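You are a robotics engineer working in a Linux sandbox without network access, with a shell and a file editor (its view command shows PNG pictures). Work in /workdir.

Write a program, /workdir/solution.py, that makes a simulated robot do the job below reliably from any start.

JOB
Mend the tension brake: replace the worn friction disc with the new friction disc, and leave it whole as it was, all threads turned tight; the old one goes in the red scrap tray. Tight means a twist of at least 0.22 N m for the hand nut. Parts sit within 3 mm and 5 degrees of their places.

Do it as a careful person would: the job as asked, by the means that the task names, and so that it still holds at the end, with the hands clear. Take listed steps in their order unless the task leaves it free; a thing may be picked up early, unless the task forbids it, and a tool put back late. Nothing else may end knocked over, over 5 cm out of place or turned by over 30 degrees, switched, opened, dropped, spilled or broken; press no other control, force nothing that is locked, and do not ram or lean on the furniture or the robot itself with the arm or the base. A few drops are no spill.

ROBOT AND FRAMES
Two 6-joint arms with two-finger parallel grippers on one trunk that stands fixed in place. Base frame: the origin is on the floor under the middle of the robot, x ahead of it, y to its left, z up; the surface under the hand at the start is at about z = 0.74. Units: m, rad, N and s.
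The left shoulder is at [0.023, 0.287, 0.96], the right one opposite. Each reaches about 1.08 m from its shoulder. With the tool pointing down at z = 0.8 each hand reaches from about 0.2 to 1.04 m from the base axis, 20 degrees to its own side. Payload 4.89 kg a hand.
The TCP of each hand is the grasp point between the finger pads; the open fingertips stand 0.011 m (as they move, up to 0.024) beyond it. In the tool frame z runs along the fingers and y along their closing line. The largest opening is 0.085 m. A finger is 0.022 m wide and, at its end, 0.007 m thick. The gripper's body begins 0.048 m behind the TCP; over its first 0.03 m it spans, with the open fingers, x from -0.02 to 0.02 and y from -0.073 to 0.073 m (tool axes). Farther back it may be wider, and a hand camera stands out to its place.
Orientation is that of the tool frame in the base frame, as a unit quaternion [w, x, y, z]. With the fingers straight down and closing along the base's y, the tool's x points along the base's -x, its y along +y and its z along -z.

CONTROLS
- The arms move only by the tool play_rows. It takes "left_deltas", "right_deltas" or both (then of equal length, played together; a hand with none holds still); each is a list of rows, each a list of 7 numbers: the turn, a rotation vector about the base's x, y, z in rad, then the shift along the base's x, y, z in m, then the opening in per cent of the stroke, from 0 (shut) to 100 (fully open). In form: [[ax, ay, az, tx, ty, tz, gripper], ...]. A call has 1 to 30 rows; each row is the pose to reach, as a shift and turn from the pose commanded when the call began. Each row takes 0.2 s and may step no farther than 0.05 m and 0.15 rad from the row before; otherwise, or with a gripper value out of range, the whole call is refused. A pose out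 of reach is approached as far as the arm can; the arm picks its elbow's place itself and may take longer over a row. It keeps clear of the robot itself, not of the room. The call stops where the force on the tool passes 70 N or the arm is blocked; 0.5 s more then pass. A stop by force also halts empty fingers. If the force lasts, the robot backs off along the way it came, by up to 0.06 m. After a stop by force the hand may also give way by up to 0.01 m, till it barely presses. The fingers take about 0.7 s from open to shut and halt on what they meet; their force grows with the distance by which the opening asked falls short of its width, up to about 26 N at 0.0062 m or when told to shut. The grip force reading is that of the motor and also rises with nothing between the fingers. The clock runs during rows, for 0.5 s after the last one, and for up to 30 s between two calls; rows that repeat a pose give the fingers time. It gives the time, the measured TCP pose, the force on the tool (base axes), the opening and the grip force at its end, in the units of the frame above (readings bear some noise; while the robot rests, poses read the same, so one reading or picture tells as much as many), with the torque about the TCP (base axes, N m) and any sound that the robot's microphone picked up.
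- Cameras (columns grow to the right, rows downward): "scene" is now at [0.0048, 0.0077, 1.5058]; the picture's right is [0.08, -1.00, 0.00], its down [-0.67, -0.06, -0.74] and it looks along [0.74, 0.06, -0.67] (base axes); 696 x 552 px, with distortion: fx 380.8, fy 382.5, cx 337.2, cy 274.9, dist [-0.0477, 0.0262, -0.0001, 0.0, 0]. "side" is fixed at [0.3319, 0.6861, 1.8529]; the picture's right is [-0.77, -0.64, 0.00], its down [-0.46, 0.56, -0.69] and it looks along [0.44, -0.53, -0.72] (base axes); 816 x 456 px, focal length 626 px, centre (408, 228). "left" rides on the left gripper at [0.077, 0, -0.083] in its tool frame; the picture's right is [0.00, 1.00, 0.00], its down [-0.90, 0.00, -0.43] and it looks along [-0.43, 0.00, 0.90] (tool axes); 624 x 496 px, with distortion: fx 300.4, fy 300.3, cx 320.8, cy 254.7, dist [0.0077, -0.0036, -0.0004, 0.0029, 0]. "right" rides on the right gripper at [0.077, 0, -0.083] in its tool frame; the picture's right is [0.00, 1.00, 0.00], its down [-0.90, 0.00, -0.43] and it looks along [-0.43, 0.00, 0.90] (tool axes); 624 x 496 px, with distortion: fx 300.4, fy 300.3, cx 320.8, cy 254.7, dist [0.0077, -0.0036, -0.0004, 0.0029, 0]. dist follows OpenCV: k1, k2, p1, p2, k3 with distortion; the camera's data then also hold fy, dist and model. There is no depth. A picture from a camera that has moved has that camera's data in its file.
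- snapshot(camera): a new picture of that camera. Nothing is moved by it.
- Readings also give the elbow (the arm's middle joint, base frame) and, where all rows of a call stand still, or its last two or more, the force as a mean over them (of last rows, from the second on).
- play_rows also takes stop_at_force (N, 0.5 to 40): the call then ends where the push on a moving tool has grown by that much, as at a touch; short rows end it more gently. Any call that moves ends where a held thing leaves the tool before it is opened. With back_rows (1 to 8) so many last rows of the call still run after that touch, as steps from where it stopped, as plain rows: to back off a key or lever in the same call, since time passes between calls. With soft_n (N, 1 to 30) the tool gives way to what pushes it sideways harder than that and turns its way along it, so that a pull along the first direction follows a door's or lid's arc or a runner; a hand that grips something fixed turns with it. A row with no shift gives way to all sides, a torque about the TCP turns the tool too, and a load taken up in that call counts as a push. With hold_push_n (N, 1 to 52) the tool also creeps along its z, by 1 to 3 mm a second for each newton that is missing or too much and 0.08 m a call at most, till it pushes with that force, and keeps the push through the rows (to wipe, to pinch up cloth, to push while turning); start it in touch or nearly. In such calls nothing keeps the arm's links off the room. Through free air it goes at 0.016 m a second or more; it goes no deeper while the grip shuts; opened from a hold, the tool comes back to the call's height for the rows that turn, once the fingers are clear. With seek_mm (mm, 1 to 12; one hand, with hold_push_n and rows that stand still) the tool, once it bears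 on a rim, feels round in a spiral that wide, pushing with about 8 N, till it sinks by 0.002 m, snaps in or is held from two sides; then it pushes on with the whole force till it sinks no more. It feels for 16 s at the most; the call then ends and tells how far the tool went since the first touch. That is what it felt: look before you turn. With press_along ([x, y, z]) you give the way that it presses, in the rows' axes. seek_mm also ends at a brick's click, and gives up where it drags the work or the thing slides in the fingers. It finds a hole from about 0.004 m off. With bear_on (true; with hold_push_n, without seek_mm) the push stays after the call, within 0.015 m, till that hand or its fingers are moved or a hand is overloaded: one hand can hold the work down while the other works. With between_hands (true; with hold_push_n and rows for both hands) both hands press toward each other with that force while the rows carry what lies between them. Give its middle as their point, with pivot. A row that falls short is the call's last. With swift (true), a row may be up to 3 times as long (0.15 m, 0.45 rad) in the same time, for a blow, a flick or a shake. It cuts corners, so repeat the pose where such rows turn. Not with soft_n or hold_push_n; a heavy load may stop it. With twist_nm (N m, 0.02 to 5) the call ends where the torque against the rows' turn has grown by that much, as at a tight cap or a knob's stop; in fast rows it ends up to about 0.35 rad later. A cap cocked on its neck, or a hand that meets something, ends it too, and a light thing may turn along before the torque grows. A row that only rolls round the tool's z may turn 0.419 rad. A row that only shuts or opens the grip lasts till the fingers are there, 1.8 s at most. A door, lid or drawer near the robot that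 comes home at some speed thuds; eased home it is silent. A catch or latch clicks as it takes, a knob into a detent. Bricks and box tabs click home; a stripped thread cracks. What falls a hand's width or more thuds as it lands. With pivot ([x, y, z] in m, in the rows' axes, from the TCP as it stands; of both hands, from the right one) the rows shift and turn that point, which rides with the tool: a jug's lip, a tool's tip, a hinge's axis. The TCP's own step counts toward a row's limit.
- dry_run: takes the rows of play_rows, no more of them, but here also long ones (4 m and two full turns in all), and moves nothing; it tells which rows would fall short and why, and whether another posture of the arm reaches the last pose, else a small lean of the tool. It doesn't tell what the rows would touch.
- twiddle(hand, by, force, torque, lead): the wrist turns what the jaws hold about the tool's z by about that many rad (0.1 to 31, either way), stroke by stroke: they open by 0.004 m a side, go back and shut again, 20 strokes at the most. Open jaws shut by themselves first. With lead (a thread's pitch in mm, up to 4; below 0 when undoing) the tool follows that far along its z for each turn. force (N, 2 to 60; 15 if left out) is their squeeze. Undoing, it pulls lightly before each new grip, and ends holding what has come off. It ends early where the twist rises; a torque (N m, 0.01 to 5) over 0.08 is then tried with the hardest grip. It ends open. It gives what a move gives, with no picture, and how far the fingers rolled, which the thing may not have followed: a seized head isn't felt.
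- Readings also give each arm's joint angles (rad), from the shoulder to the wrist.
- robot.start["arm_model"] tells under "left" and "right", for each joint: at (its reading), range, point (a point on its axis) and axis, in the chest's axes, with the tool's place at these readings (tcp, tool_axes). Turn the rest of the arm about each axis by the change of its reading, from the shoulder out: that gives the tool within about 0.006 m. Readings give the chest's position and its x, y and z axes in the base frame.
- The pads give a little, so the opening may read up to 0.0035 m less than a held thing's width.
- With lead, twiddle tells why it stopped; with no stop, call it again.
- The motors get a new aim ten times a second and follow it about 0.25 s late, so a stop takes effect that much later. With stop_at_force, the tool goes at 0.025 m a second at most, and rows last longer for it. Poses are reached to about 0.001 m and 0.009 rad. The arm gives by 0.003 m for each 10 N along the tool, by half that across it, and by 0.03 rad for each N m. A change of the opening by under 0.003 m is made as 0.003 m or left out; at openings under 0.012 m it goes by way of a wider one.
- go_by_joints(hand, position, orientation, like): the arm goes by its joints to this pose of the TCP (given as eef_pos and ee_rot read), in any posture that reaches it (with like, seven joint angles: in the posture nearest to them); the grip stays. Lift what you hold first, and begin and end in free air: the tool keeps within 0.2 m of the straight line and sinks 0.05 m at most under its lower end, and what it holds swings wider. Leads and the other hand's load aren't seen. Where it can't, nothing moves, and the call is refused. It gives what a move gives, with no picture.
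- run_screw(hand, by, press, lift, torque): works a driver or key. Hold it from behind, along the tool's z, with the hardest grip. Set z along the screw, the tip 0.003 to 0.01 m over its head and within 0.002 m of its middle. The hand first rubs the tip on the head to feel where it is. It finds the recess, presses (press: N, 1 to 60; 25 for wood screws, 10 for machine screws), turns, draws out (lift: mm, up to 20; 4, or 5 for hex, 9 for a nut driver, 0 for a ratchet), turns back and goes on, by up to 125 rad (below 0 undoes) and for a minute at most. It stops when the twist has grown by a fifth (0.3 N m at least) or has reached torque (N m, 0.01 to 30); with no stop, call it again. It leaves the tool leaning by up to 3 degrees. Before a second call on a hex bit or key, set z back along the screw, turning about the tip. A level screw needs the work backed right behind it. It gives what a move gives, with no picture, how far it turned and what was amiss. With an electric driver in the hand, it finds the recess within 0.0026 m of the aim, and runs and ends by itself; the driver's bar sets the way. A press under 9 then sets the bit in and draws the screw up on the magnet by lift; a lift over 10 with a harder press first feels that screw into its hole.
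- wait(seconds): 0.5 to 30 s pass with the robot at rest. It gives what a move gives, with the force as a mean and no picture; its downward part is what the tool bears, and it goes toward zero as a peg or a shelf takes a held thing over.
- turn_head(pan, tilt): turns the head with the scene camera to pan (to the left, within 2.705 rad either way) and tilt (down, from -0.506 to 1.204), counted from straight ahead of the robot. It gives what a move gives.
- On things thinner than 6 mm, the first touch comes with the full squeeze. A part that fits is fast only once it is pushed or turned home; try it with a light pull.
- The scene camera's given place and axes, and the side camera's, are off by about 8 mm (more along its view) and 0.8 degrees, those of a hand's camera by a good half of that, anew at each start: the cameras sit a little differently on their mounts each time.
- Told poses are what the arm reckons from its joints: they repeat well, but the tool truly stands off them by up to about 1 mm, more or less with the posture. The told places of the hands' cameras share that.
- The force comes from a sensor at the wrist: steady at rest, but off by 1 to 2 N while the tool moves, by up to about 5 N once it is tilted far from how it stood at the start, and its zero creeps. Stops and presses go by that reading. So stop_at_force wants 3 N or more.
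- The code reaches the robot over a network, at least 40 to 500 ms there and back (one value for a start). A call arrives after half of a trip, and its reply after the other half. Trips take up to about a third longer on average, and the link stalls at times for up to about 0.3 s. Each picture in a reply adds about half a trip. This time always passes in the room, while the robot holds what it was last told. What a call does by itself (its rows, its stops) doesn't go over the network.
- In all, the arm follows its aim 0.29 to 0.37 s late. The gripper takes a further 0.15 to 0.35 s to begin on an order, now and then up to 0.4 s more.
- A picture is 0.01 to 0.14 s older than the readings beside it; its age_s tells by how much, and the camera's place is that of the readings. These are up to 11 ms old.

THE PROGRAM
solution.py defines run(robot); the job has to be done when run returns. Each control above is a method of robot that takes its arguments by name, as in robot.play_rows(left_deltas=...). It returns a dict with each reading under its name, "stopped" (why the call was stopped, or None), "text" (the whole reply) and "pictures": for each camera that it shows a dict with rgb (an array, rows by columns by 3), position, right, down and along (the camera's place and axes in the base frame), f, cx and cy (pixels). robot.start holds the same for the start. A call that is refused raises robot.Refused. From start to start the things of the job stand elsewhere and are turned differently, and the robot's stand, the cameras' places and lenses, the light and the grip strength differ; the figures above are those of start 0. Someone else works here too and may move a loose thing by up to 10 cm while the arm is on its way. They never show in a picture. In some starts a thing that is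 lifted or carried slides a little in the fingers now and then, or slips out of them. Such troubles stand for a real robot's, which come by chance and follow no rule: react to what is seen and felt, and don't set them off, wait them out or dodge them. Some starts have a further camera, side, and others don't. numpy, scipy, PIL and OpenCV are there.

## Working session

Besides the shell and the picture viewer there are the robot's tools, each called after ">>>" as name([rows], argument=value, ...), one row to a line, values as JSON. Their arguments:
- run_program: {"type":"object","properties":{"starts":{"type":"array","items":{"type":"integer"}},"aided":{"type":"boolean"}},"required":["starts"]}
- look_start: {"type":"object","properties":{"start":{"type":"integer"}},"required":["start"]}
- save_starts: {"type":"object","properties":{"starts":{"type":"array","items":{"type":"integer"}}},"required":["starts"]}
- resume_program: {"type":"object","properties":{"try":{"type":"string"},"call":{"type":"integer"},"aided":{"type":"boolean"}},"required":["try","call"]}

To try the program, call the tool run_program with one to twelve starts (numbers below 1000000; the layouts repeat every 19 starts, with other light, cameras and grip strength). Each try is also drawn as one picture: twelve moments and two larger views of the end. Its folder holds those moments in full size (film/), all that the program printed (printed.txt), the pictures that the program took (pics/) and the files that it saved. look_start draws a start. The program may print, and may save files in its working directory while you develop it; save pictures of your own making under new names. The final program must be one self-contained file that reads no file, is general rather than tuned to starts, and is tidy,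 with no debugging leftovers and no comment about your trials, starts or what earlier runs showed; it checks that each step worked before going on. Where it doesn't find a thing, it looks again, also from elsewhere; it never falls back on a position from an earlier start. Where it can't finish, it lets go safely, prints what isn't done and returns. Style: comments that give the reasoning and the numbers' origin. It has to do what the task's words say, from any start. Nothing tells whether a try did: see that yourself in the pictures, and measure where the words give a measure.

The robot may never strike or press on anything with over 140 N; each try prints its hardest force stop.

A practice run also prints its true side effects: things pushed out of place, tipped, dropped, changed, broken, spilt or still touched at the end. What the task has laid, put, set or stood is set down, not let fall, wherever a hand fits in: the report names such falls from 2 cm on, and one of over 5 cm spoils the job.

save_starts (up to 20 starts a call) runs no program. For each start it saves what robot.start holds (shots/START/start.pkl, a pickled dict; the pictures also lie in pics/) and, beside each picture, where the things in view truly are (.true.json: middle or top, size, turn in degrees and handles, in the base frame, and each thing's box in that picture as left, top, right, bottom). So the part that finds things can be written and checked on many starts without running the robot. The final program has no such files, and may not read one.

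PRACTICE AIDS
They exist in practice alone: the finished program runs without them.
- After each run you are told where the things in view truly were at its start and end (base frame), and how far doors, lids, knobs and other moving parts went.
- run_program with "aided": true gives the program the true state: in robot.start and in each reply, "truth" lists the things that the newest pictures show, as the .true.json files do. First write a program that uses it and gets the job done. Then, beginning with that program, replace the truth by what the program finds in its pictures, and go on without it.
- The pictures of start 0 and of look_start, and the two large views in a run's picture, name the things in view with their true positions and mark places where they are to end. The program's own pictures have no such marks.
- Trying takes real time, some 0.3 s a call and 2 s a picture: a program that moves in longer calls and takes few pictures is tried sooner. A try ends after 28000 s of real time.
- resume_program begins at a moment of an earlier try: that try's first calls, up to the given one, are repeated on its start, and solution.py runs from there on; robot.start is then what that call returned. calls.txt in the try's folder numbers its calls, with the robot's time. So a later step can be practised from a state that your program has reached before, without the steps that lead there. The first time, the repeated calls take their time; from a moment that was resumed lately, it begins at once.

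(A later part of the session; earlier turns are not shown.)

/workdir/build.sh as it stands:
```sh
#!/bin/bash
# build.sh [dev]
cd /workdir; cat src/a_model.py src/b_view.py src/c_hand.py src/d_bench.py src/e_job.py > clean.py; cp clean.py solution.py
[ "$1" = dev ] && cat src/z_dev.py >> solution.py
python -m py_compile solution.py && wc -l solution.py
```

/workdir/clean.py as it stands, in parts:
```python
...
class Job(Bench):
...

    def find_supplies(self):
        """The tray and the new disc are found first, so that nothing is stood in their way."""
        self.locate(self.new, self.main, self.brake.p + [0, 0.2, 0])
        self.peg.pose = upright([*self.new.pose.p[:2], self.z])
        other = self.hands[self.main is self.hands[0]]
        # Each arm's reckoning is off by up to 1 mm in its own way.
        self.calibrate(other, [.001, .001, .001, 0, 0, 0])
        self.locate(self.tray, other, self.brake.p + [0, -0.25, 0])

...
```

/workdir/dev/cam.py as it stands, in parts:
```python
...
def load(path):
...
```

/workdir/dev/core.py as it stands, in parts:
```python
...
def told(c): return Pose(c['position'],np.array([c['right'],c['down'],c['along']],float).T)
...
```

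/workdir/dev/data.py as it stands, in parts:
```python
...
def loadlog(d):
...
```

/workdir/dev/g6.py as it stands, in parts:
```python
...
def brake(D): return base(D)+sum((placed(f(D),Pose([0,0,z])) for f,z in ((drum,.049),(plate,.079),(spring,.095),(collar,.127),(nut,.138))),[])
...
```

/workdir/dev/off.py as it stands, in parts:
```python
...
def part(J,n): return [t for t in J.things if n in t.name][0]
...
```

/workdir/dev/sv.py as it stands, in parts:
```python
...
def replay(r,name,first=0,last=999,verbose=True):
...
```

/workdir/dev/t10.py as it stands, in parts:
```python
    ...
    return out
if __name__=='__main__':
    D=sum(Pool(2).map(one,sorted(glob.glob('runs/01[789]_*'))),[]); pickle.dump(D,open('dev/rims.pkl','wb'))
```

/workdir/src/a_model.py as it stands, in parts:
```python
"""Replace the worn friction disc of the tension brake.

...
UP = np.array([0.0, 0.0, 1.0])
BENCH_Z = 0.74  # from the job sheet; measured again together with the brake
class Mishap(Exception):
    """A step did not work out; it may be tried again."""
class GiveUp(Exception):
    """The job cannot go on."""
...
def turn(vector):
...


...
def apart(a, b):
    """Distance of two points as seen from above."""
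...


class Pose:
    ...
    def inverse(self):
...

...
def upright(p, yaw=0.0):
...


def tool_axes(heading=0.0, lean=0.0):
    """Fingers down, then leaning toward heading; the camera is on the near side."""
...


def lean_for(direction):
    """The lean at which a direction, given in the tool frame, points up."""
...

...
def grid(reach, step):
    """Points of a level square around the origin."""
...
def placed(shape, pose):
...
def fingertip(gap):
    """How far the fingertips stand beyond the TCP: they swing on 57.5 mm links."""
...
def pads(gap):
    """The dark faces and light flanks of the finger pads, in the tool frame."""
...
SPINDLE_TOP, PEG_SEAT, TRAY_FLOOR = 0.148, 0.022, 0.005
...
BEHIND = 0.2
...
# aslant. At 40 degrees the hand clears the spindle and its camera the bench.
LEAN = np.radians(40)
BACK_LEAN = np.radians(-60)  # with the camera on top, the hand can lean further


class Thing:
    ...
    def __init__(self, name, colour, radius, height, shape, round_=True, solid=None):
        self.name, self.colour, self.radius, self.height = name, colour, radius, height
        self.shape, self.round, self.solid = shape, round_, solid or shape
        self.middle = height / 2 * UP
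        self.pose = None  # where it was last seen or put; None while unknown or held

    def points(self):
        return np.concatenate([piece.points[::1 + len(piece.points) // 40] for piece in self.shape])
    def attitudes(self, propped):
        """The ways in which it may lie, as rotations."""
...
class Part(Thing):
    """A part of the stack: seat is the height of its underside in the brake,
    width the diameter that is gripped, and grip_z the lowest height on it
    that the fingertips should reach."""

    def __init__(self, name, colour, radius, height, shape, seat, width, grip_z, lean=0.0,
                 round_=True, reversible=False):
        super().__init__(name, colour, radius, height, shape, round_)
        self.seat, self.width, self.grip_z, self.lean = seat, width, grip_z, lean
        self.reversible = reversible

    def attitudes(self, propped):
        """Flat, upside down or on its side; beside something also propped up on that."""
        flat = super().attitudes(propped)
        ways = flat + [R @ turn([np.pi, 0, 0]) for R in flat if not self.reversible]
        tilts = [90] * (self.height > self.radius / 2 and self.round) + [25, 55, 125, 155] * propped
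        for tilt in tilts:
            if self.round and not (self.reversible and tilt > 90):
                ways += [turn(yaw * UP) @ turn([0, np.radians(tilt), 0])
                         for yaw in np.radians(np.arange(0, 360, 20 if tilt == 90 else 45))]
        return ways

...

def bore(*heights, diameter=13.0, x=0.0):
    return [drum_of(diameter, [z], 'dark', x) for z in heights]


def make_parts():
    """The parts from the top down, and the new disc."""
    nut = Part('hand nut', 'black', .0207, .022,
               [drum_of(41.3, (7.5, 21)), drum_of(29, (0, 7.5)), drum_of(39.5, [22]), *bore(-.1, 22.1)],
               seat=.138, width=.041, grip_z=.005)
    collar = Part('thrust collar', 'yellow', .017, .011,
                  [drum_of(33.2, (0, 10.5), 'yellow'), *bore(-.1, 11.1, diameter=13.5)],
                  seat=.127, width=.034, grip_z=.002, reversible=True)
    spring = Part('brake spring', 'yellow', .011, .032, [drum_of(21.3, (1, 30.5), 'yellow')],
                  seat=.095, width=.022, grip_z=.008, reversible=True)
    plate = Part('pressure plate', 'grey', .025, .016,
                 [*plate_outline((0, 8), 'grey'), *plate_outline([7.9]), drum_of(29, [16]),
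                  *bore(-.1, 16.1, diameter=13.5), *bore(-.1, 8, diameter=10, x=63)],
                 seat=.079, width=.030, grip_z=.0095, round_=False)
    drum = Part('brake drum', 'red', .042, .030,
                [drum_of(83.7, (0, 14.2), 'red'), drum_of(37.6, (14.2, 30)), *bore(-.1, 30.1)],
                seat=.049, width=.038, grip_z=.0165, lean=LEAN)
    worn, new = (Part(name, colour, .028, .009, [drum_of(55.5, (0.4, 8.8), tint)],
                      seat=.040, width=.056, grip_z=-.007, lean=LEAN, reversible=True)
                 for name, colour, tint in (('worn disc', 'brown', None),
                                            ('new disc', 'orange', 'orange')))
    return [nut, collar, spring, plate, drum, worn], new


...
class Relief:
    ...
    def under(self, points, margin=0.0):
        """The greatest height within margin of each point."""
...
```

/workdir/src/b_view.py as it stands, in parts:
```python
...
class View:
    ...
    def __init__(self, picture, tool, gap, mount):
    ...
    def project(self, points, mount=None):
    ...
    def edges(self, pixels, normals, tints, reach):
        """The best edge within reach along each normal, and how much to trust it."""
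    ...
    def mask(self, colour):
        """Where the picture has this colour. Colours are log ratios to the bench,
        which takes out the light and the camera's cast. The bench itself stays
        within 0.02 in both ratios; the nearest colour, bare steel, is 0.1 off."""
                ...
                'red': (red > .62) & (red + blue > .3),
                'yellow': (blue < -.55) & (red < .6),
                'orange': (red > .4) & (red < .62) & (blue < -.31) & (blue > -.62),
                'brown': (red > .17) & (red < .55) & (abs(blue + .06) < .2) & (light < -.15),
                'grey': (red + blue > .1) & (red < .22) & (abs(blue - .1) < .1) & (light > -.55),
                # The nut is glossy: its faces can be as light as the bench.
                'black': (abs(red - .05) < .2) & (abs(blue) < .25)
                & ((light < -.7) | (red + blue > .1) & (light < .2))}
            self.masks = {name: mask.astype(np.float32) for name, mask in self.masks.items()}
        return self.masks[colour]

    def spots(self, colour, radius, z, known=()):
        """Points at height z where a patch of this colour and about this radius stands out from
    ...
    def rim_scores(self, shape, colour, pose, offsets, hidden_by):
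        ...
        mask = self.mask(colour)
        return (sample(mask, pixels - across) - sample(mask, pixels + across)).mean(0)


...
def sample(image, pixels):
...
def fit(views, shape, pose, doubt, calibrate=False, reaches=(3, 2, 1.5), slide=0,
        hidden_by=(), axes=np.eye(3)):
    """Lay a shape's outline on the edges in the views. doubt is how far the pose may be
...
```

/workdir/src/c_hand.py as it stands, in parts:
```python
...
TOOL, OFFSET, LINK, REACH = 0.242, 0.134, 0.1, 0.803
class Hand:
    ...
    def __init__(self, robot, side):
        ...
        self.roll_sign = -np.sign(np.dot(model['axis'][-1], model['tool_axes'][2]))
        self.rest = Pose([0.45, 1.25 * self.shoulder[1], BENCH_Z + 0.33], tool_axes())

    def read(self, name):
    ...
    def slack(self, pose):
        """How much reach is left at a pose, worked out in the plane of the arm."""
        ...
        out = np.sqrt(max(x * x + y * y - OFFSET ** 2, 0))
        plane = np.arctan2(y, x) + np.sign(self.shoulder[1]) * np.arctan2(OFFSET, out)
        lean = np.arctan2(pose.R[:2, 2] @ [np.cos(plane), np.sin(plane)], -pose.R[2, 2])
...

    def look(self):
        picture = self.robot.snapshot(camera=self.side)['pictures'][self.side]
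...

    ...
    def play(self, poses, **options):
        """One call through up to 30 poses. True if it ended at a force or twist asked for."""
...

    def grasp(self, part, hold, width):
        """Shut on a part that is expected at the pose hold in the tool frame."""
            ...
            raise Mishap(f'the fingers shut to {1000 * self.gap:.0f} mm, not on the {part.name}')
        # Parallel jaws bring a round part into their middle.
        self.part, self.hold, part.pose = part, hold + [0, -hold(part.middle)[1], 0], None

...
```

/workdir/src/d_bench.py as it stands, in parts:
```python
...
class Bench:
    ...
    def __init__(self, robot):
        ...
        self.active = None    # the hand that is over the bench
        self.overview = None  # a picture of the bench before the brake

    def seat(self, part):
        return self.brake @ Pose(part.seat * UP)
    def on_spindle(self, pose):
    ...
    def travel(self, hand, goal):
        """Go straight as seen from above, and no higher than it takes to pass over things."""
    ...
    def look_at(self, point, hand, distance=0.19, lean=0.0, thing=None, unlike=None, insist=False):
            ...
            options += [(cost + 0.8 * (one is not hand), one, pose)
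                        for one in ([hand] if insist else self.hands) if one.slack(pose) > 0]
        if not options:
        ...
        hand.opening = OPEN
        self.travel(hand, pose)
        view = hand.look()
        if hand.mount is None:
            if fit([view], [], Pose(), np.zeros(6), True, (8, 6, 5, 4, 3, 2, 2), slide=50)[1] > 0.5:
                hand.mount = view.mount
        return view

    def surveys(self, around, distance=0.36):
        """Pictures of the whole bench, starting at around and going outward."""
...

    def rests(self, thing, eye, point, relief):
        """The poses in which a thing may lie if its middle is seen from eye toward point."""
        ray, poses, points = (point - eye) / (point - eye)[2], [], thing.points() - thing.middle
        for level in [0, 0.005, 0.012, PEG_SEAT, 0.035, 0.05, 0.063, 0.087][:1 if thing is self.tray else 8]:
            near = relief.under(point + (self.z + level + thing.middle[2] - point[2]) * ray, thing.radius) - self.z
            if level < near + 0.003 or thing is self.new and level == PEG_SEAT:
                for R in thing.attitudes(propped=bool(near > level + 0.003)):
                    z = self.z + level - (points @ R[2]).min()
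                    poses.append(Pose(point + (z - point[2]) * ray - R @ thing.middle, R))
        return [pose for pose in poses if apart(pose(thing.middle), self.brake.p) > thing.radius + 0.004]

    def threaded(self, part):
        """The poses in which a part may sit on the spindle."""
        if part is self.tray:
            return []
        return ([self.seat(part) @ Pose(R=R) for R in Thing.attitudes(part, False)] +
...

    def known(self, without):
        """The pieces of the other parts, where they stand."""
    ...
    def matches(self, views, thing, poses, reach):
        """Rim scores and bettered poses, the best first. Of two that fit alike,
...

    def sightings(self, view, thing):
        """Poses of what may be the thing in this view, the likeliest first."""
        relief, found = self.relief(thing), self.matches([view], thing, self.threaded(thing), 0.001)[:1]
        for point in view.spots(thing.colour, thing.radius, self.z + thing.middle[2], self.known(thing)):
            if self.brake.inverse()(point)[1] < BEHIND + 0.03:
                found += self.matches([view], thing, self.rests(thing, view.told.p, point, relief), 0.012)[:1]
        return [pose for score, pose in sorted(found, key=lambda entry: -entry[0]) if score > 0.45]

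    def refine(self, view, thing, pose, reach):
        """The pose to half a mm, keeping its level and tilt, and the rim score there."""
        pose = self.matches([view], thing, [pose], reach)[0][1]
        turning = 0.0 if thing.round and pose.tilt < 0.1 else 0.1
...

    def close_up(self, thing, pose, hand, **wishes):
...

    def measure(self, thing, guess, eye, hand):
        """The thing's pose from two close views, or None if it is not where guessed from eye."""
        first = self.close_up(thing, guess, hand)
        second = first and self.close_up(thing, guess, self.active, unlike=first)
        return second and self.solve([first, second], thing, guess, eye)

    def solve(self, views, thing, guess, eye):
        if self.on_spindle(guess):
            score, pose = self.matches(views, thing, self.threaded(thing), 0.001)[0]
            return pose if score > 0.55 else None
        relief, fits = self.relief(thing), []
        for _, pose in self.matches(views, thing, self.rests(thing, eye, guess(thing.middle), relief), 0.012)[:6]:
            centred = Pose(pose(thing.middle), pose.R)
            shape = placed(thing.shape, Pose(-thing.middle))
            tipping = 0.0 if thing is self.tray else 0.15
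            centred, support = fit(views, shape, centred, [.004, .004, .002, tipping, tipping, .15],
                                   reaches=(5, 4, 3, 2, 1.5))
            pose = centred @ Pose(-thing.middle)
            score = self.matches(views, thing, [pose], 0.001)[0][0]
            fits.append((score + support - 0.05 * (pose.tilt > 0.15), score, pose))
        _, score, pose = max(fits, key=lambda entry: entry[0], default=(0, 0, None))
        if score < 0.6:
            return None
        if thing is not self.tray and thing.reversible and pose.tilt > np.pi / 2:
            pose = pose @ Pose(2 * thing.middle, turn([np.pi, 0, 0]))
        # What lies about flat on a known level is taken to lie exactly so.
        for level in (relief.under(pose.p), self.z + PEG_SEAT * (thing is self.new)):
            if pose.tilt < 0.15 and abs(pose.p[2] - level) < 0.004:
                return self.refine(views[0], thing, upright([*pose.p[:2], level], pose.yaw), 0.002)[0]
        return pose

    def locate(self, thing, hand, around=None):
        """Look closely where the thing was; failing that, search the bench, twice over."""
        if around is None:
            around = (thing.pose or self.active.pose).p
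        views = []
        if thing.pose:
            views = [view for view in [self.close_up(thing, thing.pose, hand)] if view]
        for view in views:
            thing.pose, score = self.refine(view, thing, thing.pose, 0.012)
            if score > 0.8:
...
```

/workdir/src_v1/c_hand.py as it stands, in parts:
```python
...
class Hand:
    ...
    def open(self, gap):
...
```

```bash
cd /workdir && mkdir -p src_v2 && cp src/* src_v2/ && python - <<'E'
def sub(s,a,b):
    assert s.count(a)==1,(s.count(a),a)
    return s.replace(a,b)
def cut(s,a,b,new):
    i=s.index(a); j=s.index(b,i); return s[:i]+new+s[j:]

# ---------------- model
s=open('src/a_model.py').read()
s=sub(s,"""BACK_LEAN = np.radians(-60)  # with the camera on top, the hand can lean further
""","""# A fallen part is stood up by leaning the hand. These are the limits over the bench:
# with the camera on top it can lean further.
LEANS = np.radians([-70, 45])
""")
s=sub(s,"""        self.pose = None  # where it was last seen or put; None while unknown or held
""","""        self.pose = None  # where it was last seen or put; None while unknown or held
        self.sure = True  # False if it may since have toppled
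""")
s=sub(s,'''    that the fingertips should reach."""''','''    that the fingertips should reach. tilts are the angles, in degrees, at which
    it lies still without a prop."""''')
s=sub(s,"""                 round_=True, reversible=False):
        super().__init__(name, colour, radius, height, shape, round_)
        self.seat, self.width, self.grip_z, self.lean = seat, width, grip_z, lean
        self.reversible = reversible
""","""                 round_=True, reversible=False, tilts=()):
        super().__init__(name, colour, radius, height, shape, round_)
        self.seat, self.width, self.grip_z, self.lean = seat, width, grip_z, lean
        self.reversible, self.tilts = reversible, tilts
""")
s=cut(s,"        tilts = [90] * (self.height","def bore(",'''        for tilt in {*self.tilts, *[25, 55, 125, 155] * propped}:
            if self.round and not (self.reversible and tilt > 90):
                ways += [turn(yaw * UP) @ turn([0, np.radians(tilt), 0])
                         for yaw in np.radians(np.arange(0, 360, 20 if tilt in self.tilts else 45))]
        return ways

    def grip(self, axes):
        """The tool's pose in the part's frame, given its axes there, the width
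        it grips, and by how much the grip may be made shallower."""
        slant = lean_for(axes[2])
        if abs(axes[2, 1]) > SQUARE:
            # Not across its axis: the part is merely taken by its middle.
            width = np.ptp(self.points() @ axes[:, 1])
            return Pose(self.middle - axes @ [0, 0, fingertip(min(width, 0.08)) - 0.007], axes), width, 0.008
        if abs(slant) > np.radians(65):
            # Far from its axis, the widest place of the part goes 7 mm deep between the pads.
            waist, width = self.shape[0].points[:, 2].mean(), 2 * self.radius
            return Pose(waist * UP - axes @ [0, 0, fingertip(width) - 0.007], axes), width, 0.006
        # Aslant, a corner of each pad (22 mm wide) points down; it is set under the part's axis.
        corner = 0.0105 * np.clip(slant / LEAN, -1, 1)
        z = self.grip_z + (0.0105 - abs(corner)) * abs(np.sin(slant))
        return (Pose(z * UP - axes @ [corner, 0, fingertip(self.width)], axes), self.width,
                self.height - 0.005 - self.grip_z)


''')
s=sub(s,"""LEAN = np.radians(40)
""","""LEAN = np.radians(40)
SQUARE = 0.15  # a closing line within this angle of square to a part's axis pulls the part square
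""")
s=sub(s,"Part('hand nut', 'black',","Part('hand nut', 'dull',")
s=sub(s,"grip_z=.005)","grip_z=.005, tilts=(55, 90))")
s=sub(s,"grip_z=.002, reversible=True)","grip_z=.002, reversible=True, tilts=(90,))")
s=sub(s,"grip_z=.008, reversible=True)","grip_z=.008, reversible=True, tilts=(90,))")
s=sub(s,"lean=LEAN, reversible=True)","lean=LEAN, reversible=True, tilts=(90,))")
s=sub(s,"('worn disc', 'brown', None)","('worn disc', 'dull', None)")
open('src/a_model.py','w').write(s)

# ---------------- vision
s=open('src/b_view.py').read()
s=sub(s,"""                'yellow': (blue < -.55) & (red < .6),
""","""                'yellow': (red < .7) * np.clip((-blue - .25) / .35, 0, 1),
""")
s=cut(s,"                'brown':","            self.masks = {name:","""                'grey': (red + blue > .1) & (red < .22) & (abs(blue - .1) < .1) & (light > -.55),
                # The nut and the worn disc are dark, but their faces may shine. This mask
                # is graded, since a threshold would give soft shadows a sharp rim.
                'dull': ((abs(red - .2) < .35) & (abs(blue) < .25))
                * (1.5 * np.clip(-light, -.3, 2.5) + 6 * np.clip(red, 0, .2))}
""")
s=sub(s,"return (sample(mask, pixels - across) - sample(mask, pixels + across)).mean(0)","return np.clip(sample(mask, pixels - across) - sample(mask, pixels + across), -1, 1).mean(0)")
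open('src/b_view.py','w').write(s)

# ---------------- hand
s=open('src/c_hand.py').read()
s=sub(s,"""        self.rest = Pose([0.45, 1.25 * self.shoulder[1], BENCH_Z + 0.33], tool_axes())
""","""        self.outward = np.sign(self.shoulder[1])
        self.rest = Pose([0.42, 0.45 * self.outward, BENCH_Z + 0.33], tool_axes())
""")
s=sub(s,"np.arctan2(y, x) + np.sign(self.shoulder[1]) * np.arctan2","np.arctan2(y, x) + self.outward * np.arctan2")
s=sub(s,"""    def look(self):""","""    def reaches(self, *poses):
        \"\"\"Whether the poses are within reach, with TCP and wrist clear of the trunk and the idle arm.\"\"\"
        x, y, _ = np.concatenate([pose([[0, 0, 0], [0, 0, -TOOL]]) for pose in poses]).T
        return min(map(self.slack, poses)) > 0 and x.min() > 0.3 and (self.outward * y + 0.42 * x).min() > 0

    def look(self):""")
s=cut(s,"    def grasp(self, part, hold, width):","        # Parallel jaws",'''    def grasp(self, part, hold, width, tolerance=0.003):
        """Shut on a part that is expected at the pose hold in the tool frame."""
        self.opening, self.width = 0.0, width
        self.play([self.aim] * 2)
        if abs(self.gap - width) > 0.002:
            self.play([self.aim] * 4)
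        if abs(self.gap - width) > tolerance:
            raise Mishap(f'the fingers shut to {1000 * self.gap:.0f} mm, not on the {part.name}')
        self.width = self.gap
''')
open('src/c_hand.py','w').write(s)

# ---------------- bench
s=open('src/d_bench.py').read()
s=sub(s,"if one.slack(pose) > 0]","if one.reaches(pose)]")
s=sub(s,"""        self.travel(hand, pose)
        view = hand.look()
""","""        try:
            self.travel(hand, pose)
        except Mishap as mishap:
            print(f'{mishap}; looking from elsewhere')
            return None
        view = hand.look()
""")
s=sub(s,"""        self.overview = None  # a picture of the bench before the brake
""","""        self.overview = None  # a picture of the bench before the brake
        self.misses = []      # the tool's poses in grips that failed in this step
""")
s=cut(s,"    def rests(self","    def threaded(",'''    def rests(self, thing, eye, point, relief):
        """The poses in which a thing may lie if its middle is seen from eye toward point:
        on the bench, the tray's floor, the brake's base, the peg, or on other parts."""
        ray, poses, points = (point - eye) / (point - eye)[2], [], thing.points() - thing.middle
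        levels = [0, TRAY_FLOOR, 0.012, PEG_SEAT, 0.03, 0.04, 0.049, 0.063, 0.087]
        for level in levels[:1] if thing is self.tray else levels:
            middle = point + (self.z + level + thing.middle[2] - point[2]) * ray
            steps = relief.under(middle + grid(thing.radius, thing.radius / 4)) - self.z - level
            if abs(steps).min() < 0.004 or level == 0 or level == PEG_SEAT and thing is self.new:
                for R in thing.attitudes(propped=bool(((steps > 0.004) & (steps < SPINDLE_TOP)).any())):
                    z = self.z + level - (points @ R[2]).min()
                    poses.append(Pose(point + (z - point[2]) * ray - R @ thing.middle, R))
        return [pose for pose in poses if apart(pose(thing.middle), self.brake.p) > thing.radius + 0.004]

''')
s=cut(s,"    def sightings(self","    def refine(",'''    def sightings(self, view, thing):
        """Rim scores and poses of what may be the thing in this view, the likeliest first."""
        relief, found = self.relief(thing), self.matches([view], thing, self.threaded(thing), 0.001)[:1]
        ground = view.mask('bench') + view.mask('blue') + view.mask('red')
        for point in view.spots(thing.colour, thing.radius, self.z + thing.middle[2], self.known(thing)):
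            on_bench = sample(ground, view.project(point + grid(0.06, 0.015))[None]).mean() > 0.25
            if on_bench and self.brake.inverse()(point)[1] < BEHIND + 0.03:
                found += self.matches([view], thing, self.rests(thing, view.told.p, point, relief), 0.012)[:1]
        return sorted((entry for entry in found if entry[0] > 0.45), key=lambda entry: -entry[0])

''')
s=s[:s.index("    def measure(self")]+'''    def measure(self, thing, guess, eye, hand):
        """Take two close views of what was guessed from eye. Gives the pose that fits them
        best, and its merit: the rim score plus the share of the outline that lies on edges."""
        first = self.close_up(thing, guess, hand)
        second = first and self.close_up(thing, guess, self.active, unlike=first)
        return self.solve([first, second], thing, guess, eye) if second else (0, None)

    def solve(self, views, thing, guess, eye):
        relief, fits = self.relief(thing), []
        threaded = self.on_spindle(guess)
        poses = self.threaded(thing) if threaded else self.rests(thing, eye, guess(thing.middle), relief)
        shape, points = placed(thing.shape, Pose(-thing.middle)), thing.points()
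        shift, tip = (0.0005, 0) if threaded else (0.004, 0.15 * (thing is not self.tray))
        for _, start in self.matches(views, thing, poses, 0.001 if threaded else 0.012)[:8]:
            pose, support = fit(views, shape, start @ Pose(thing.middle), [shift, shift, .002, tip, tip, .15],
                                reaches=(5, 4, 3, 2, 1.5))
            pose = pose @ Pose(-thing.middle)
            # A fit that leaves the thing floating or sunk has taken it the wrong way up.
            floating = abs(pose(points)[:, 2].min() - start(points)[:, 2].min())
            score = self.matches(views, thing, [pose], 0.001)[0][0]
            fits.append((score + support - 30 * max(floating - 0.002, 0) - 0.03 * (pose.tilt > 0.15), pose))
        merit, pose = max(fits, key=lambda entry: entry[0], default=(0, None))
        if pose is None or threaded:
            return merit, pose
        if thing is not self.tray and thing.reversible and pose.tilt > np.pi / 2:
            pose = pose @ Pose(2 * thing.middle, turn([np.pi, 0, 0]))
        # What lies about flat on a known level is taken to lie exactly so.
        for level in (relief.under(pose.p), self.z + PEG_SEAT * (thing is self.new)):
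            if pose.tilt < 0.15 and abs(pose.p[2] - level) < 0.004:
                return merit, self.refine(views[0], thing, upright([*pose.p[:2], level], pose.yaw), 0.002)[0]
        return merit, pose

    def locate(self, thing, hand, around=None):
        """Look closely where the thing was; failing that, search the bench, twice over.
        A plain find ends the search at once, a doubtful one only after more pictures."""
        if around is None:
            around = (thing.pose or self.active.pose).p
        views = [view for view in [thing.pose and self.close_up(thing, thing.pose, hand)] if view]
        if views and thing.sure:
            thing.pose, score = self.refine(views[0], thing, thing.pose, 0.012)
            if score > 0.8:
                return
        thing.pose, thing.sure, finds, checked = None, True, [(0, None)], []
        for count, view in enumerate(itertools.chain(views, self.surveys(around), self.surveys(around, 0.27))):
            enough = max(1.3 - 0.06 * count, 1.0)
            for score, guess in self.sightings(view, thing)[:2]:
                if score > enough - 0.65 and sum(apart(guess.p, place) < 0.02 for place in checked) < 2:
                    checked.append(guess.p)
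                    thing.pose = guess  # the hands keep clear of it meanwhile
                    merit, pose = self.measure(thing, guess, view.told.p, hand)
                    thing.pose = None
                    finds.append((merit - 0.1 * sum(apart(guess.p, miss.p) < 0.03 for miss in self.misses), pose))
                    if finds[-1][0] > enough:
                        break
            merit, pose = max(finds, key=lambda entry: entry[0])
            if merit > enough:
                thing.pose = pose
                return
        raise GiveUp(f'the {thing.name} was not found')
'''
open('src/d_bench.py','w').write(s)
E
./build.sh dev
cat > dev/t12.py <<'E'
# replay all searches in the logs: sighting scores and merits, true vs false
from dev.off import *
from multiprocessing import Pool
NAMES={'nut':'nut','collar':'collar','spring':'spring','plate':'plate','drum':'drum'}
def which(e,J,prev):
    k=e['tag'].split('/')[0]
    if k=='disc>tra': return J.worn if not J.worn.pose or 'measure' in e['tag'] and not J.on_spindle(J.worn.pose) else None
    if k=='disc>spi': return J.new
    if k=='find_supplies': return None
    return part(J,k.split('>')[0])
def one(r):
    L=loadlog(r); out=[]; eye=None; nf=0; ns=0
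    for i,e in enumerate(L):
        if 'locate' not in e['tag'] or e['mount'] is None: continue
        J=job(e); t=which(e,J,None)
        if not t: continue
        T=None
        for f in sorted(L[max(i-2,0):i+3],key=lambda f:abs(f['n']-e['n'])):
            T=T or (f['tag'].split('/')[0]==e['tag'].split('/')[0] and next((x for n,x in f['truth'].items() if n.replace(' friction','')==t.name),None))
        c=np.array(T['centre']) if T else np.full(3,9.)
        if T and not t.round: a=np.radians(T['yaw']); c=c-.024*np.array([np.cos(a),np.sin(a),0])
        if 'measure' not in e['tag']:
            eye=view(e).told.p
            if 'surveys' in e['tag'] and ns<14:
                ns+=1; t0=time.time(); S=J.sightings(view(e),t)
                out.append(('S',r[5:],i,t.name,[(round(s,2),bool(apart(p(t.middle),c)<.02)) for s,p in S],round(time.time()-t0,1)))
        elif i+1<len(L) and 'measure' in L[i+1]['tag'] and t.pose and t.name in L[i+1]['things'] and np.allclose(L[i+1]['things'][t.name][0],t.pose.p):
            true=apart(t.pose(t.middle),c)<.025
            if not true:
                nf+=1
                if nf>12: continue
            t0=time.time(); m,p=J.solve([view(e),view(L[i+1])],t,t.pose,eye)
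            out.append(('M',r[5:],i,t.name,bool(true),round(m,2),p and (((p(t.middle)-c)*1e3).round(1).tolist() if true else (p.p*1e3).round().tolist()),p and round(np.degrees(p.tilt)),T and T['tilt'],round(time.time()-t0,1)))
    return out
if __name__=='__main__':
    D=sum(Pool(2).map(one,sorted(sum((glob.glob('runs/'+a+'*') for a in sys.argv[1:]),[])),1),[]); pickle.dump(D,open('dev/replay.pkl','wb'))
E
cat > dev/t13.py <<'E'
import pickle,numpy as np
D=pickle.load(open('dev/replay.pkl','rb'))
for d in sorted((d for d in D if d[0]=='M' and d[4]),key=lambda d:(d[3],d[5])): print(*d[1:4],*d[5:])
F=sorted((d for d in D if d[0]=='M' and not d[4]),key=lambda d:-d[5]); print('false',len(F)); 
for d in F[:10]: print('  ',*d[1:4],*d[5:])
for n in sorted({d[3] for d in D}):
    S=[d for d in D if d[0]=='S' and d[3]==n]
    print(n,len(S),'true',sorted(s for d in S for s,ok in d[4] if ok)[:12],'rank',[sum(1 for d in S if len(d[4])>k and d[4][k][1]) for k in range(4)],'false',sorted((s for d in S for s,ok in d[4] if not ok),reverse=True)[:12],'cpu',max([d[5] for d in S],default=0))
E
export OMP_NUM_THREADS=1 OPENBLAS_NUM_THREADS=1; time timeout 570 python -m dev.t12 017 018 019 && python -m dev.t13
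```

```text
1450 solution.py
017_start2 20 brake drum 1.83 [0.4, -0.2, 0.3] 0 0 0.5
019_start19 32 brake drum 1.83 [0.3, 0.2, -0.3] 0 0 0.4
019_start27 28 brake drum 1.83 [0.8, -0.2, 1.0] 0 0 1.8
019_start31 32 brake spring 1.4 [0.9, -0.4, 0.4] 88 90 1.2
019_start30 41 brake spring 1.82 [-0.3, 1.8, 1.3] 89 90 1.2
019_start19 17 brake spring 1.86 [1.0, -0.4, -0.3] 0 0 1.3
018_start25 26 brake spring 1.87 [0.1, 0.1, 0.3] 0 0 1.3
019_start33 21 hand nut 1.17 [-2.0, -0.3, 4.7] 63 40 3.4
019_start33 14 hand nut 1.22 [-0.2, -0.5, 1.5] 43 40 2.9
019_start33 26 hand nut 1.22 [-0.2, -0.4, 1.7] 43 40 3.5
019_start27 14 hand nut 1.33 [1.5, -0.1, 0.9] 92 90 3.9
019_start28 62 hand nut 1.38 [0.7, -0.2, -0.3] 0 0 2.2
019_start28 164 hand nut 1.44 [0.4, 0.1, -0.3] 0 0 2.4
019_start28 185 hand nut 1.44 [0.6, -0.0, -0.3] 0 0 2.3
019_start30 14 hand nut 1.44 [0.9, 1.6, 0.1] 179 180 2.2
019_start28 69 hand nut 1.45 [0.5, 0.2, -0.3] 0 0 2.4
019_start28 78 hand nut 1.45 [0.4, -0.1, -0.3] 0 0 2.5
019_start28 178 hand nut 1.45 [0.4, -0.3, -0.3] 0 0 2.4
019_start28 90 hand nut 1.47 [0.6, -0.1, -0.3] 0 0 2.4
019_start40 19 hand nut 1.47 [0.6, 0.4, -0.4] 0 0 2.3
019_start28 83 hand nut 1.48 [0.5, 0.1, -0.3] 0 0 2.4
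019_start28 97 hand nut 1.48 [0.6, -0.0, -0.3] 0 0 2.5
019_start15 38 hand nut 1.49 [0.4, 0.3, -0.0] 0 0 2.7
019_start40 14 hand nut 1.49 [0.8, 0.4, -0.4] 0 0 2.3
019_start28 147 hand nut 1.5 [0.5, -0.1, -0.3] 0 0 2.4
019_start15 14 hand nut 1.51 [0.1, 0.5, -0.0] 0 0 2.8
019_start40 24 hand nut 1.51 [1.1, 0.3, -0.4] 0 0 2.2
019_start15 24 hand nut 1.55 [0.4, 0.4, -0.0] 0 0 4.1
019_start15 31 hand nut 1.56 [0.5, 0.3, -0.0] 0 0 3.1
019_start30 50 hand nut 1.57 [-0.3, 1.3, 0.0] 90 90 2.2
019_start27 17 hand nut 1.59 [0.2, -0.6, 1.0] 0 0 2.4
019_start15 21 hand nut 1.63 [0.3, 0.6, -0.0] 0 0 3.1
018_start26 34 hand nut 1.68 [0.7, 0.2, -1.3] 0 0 2.3
019_start16 14 hand nut 1.7 [1.0, -0.1, 0.6] 0 0 2.4
018_start26 31 hand nut 1.71 [1.0, 0.0, -1.3] 0 0 2.4
017_start4 23 new disc 1.07 [-0.7, -2.3, 0.2] 84 108 1.3
017_start4 20 new disc 1.08 [-0.4, -2.5, -0.1] 85 108 1.4
019_start28 22 new disc 1.74 [0.9, 1.0, -0.8] 0 180 1.3
019_start30 25 new disc 1.76 [0.4, 0.9, 0.3] 0 0 1.3
019_start31 18 new disc 1.84 [0.4, 0.5, 0.1] 13 13 1.2
019_start19 25 new disc 1.86 [1.2, 0.4, -0.6] 14 14 1.3
019_start33 29 pressure plate 1.06 [1.4, -1.3, 0.3] 180 180 5.2
019_start32 18 pressure plate 1.22 [-0.6, -0.2, 0.2] 0 0 9.5
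019_start28 44 pressure plate 1.39 [1.2, 0.1, -0.3] 0 0 5.6
019_start28 14 pressure plate 1.4 [1.3, -0.0, -0.3] 0 0 5.5
018_start18 23 pressure plate 1.44 [0.5, -0.1, 1.2] 0 0 5.9
019_start20 28 thrust collar 1.54 [0.7, 0.5, 0.8] 0 0 1.6
019_start20 19 thrust collar 1.55 [0.7, 0.8, 0.8] 0 0 1.5
019_start20 25 thrust collar 1.57 [0.8, 0.6, 0.8] 0 0 1.7
019_start20 31 thrust collar 1.58 [0.4, 0.9, 0.8] 0 0 1.7
019_start30 17 thrust collar 1.6 [0.4, 1.3, 0.3] 0 0 1.4
019_start20 36 thrust collar 1.61 [0.7, 0.6, 0.8] 0 0 1.7
019_start28 54 thrust collar 1.62 [0.9, 0.5, -0.8] 90 90 1.5
019_start20 14 thrust collar 1.63 [0.6, 0.6, 0.8] 0 0 1.6
019_start20 22 thrust collar 1.63 [0.6, 0.1, 0.8] 0 0 1.5
019_start27 48 thrust collar 1.65 [0.9, -0.5, 1.5] 0 0 1.6
019_start32 38 thrust collar 1.67 [0.5, -0.5, 0.7] 0 0 1.6
019_start32 14 thrust collar 1.69 [-0.1, -0.0, 0.7] 0 0 1.7
019_start40 28 thrust collar 1.71 [1.0, 0.3, 0.1] 0 0 1.4
019_start16 57 worn disc 1.95 [-0.6, 0.4, 1.1] 0 180 1.2
019_start16 63 worn disc 1.96 [-0.5, 0.5, 1.1] 0 180 1.2
019_start16 54 worn disc 1.97 [-0.6, 0.5, 1.1] 0 180 1.2
019_start16 27 worn disc 1.98 [-0.7, 0.5, 1.1] 0 180 1.3
019_start16 30 worn disc 1.98 [-0.7, 0.5, 1.1] 0 180 1.2
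019_start16 33 worn disc 1.98 [-0.8, 0.7, 1.1] 0 180 1.2
019_start16 36 worn disc 1.98 [-0.5, 0.4, 1.1] 0 180 1.2
019_start16 60 worn disc 1.98 [-0.7, 0.4, 1.1] 0 180 1.2
019_start16 24 worn disc 2.0 [-0.7, 0.4, 1.1] 0 180 1.2
false 47
   018_start15 29 hand nut 1.78 [960.0, -87.0, 762.0] 180 None 1.8
   019_start16 19 worn disc 1.72 [767.0, -96.0, 741.0] 0 None 1.2
   019_start19 14 hand nut 1.59 [676.0, -4.0, 761.0] 179 False 2.5
   019_start29 14 hand nut 0.65 [984.0, -91.0, 762.0] 98 90 2.0
   018_start15 24 hand nut 0.62 [830.0, 296.0, 766.0] 104 None 4.2
   018_start15 36 hand nut 0.54 [962.0, 126.0, 742.0] 11 None 2.3
   019_start15 26 hand nut 0.51 [982.0, -45.0, 750.0] 51 0 2.0
   018_start15 33 hand nut 0.5 [993.0, -141.0, 750.0] 45 None 1.8
   019_start28 80 hand nut 0.49 [949.0, 119.0, 749.0] 40 0 2.2
   019_start16 43 worn disc 0.47 [737.0, 737.0, 768.0] 89 180 1.2
brake drum 1 true [1.0] rank [1, 0, 0, 0] false [0.51, 0.5] cpu 0.9
brake spring 3 true [0.94, 0.94, 0.97, 1.0] rank [3, 1, 0, 0] false [] cpu 0.4
hand nut 47 true [0.45, 0.59, 0.63, 0.74, 0.86, 0.87, 0.9, 0.9, 0.9, 0.93, 0.94, 0.94] rank [21, 2, 0, 2] false [1.0, 1.0, 1.0, 1.0, 1.0, 1.0, 0.97, 0.96, 0.95, 0.94, 0.91, 0.9] cpu 8.9
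new disc 8 true [0.61, 0.64, 0.88, 0.95, 1.0] rank [5, 0, 0, 0] false [1.0, 0.54] cpu 0.2
pressure plate 4 true [0.98, 0.99, 0.99, 1.0] rank [4, 0, 0, 0] false [0.64, 0.62, 0.55, 0.53, 0.49, 0.48, 0.48, 0.48, 0.47, 0.46] cpu 15.8
thrust collar 13 true [0.86, 0.99, 0.99, 0.99, 1.0, 1.0, 1.0, 1.0, 1.0] rank [9, 0, 0, 0] false [0.65] cpu 0.3
worn disc 13 true [0.97, 1.0, 1.0, 1.0, 1.0] rank [5, 0, 0, 0] false [1.0, 0.87, 0.85, 0.82, 0.82, 0.79, 0.77, 0.76, 0.75, 0.74, 0.74, 0.73] cpu 0.6
real	4m30.058s
user	8m36.078s
sys	0m2.197s
```

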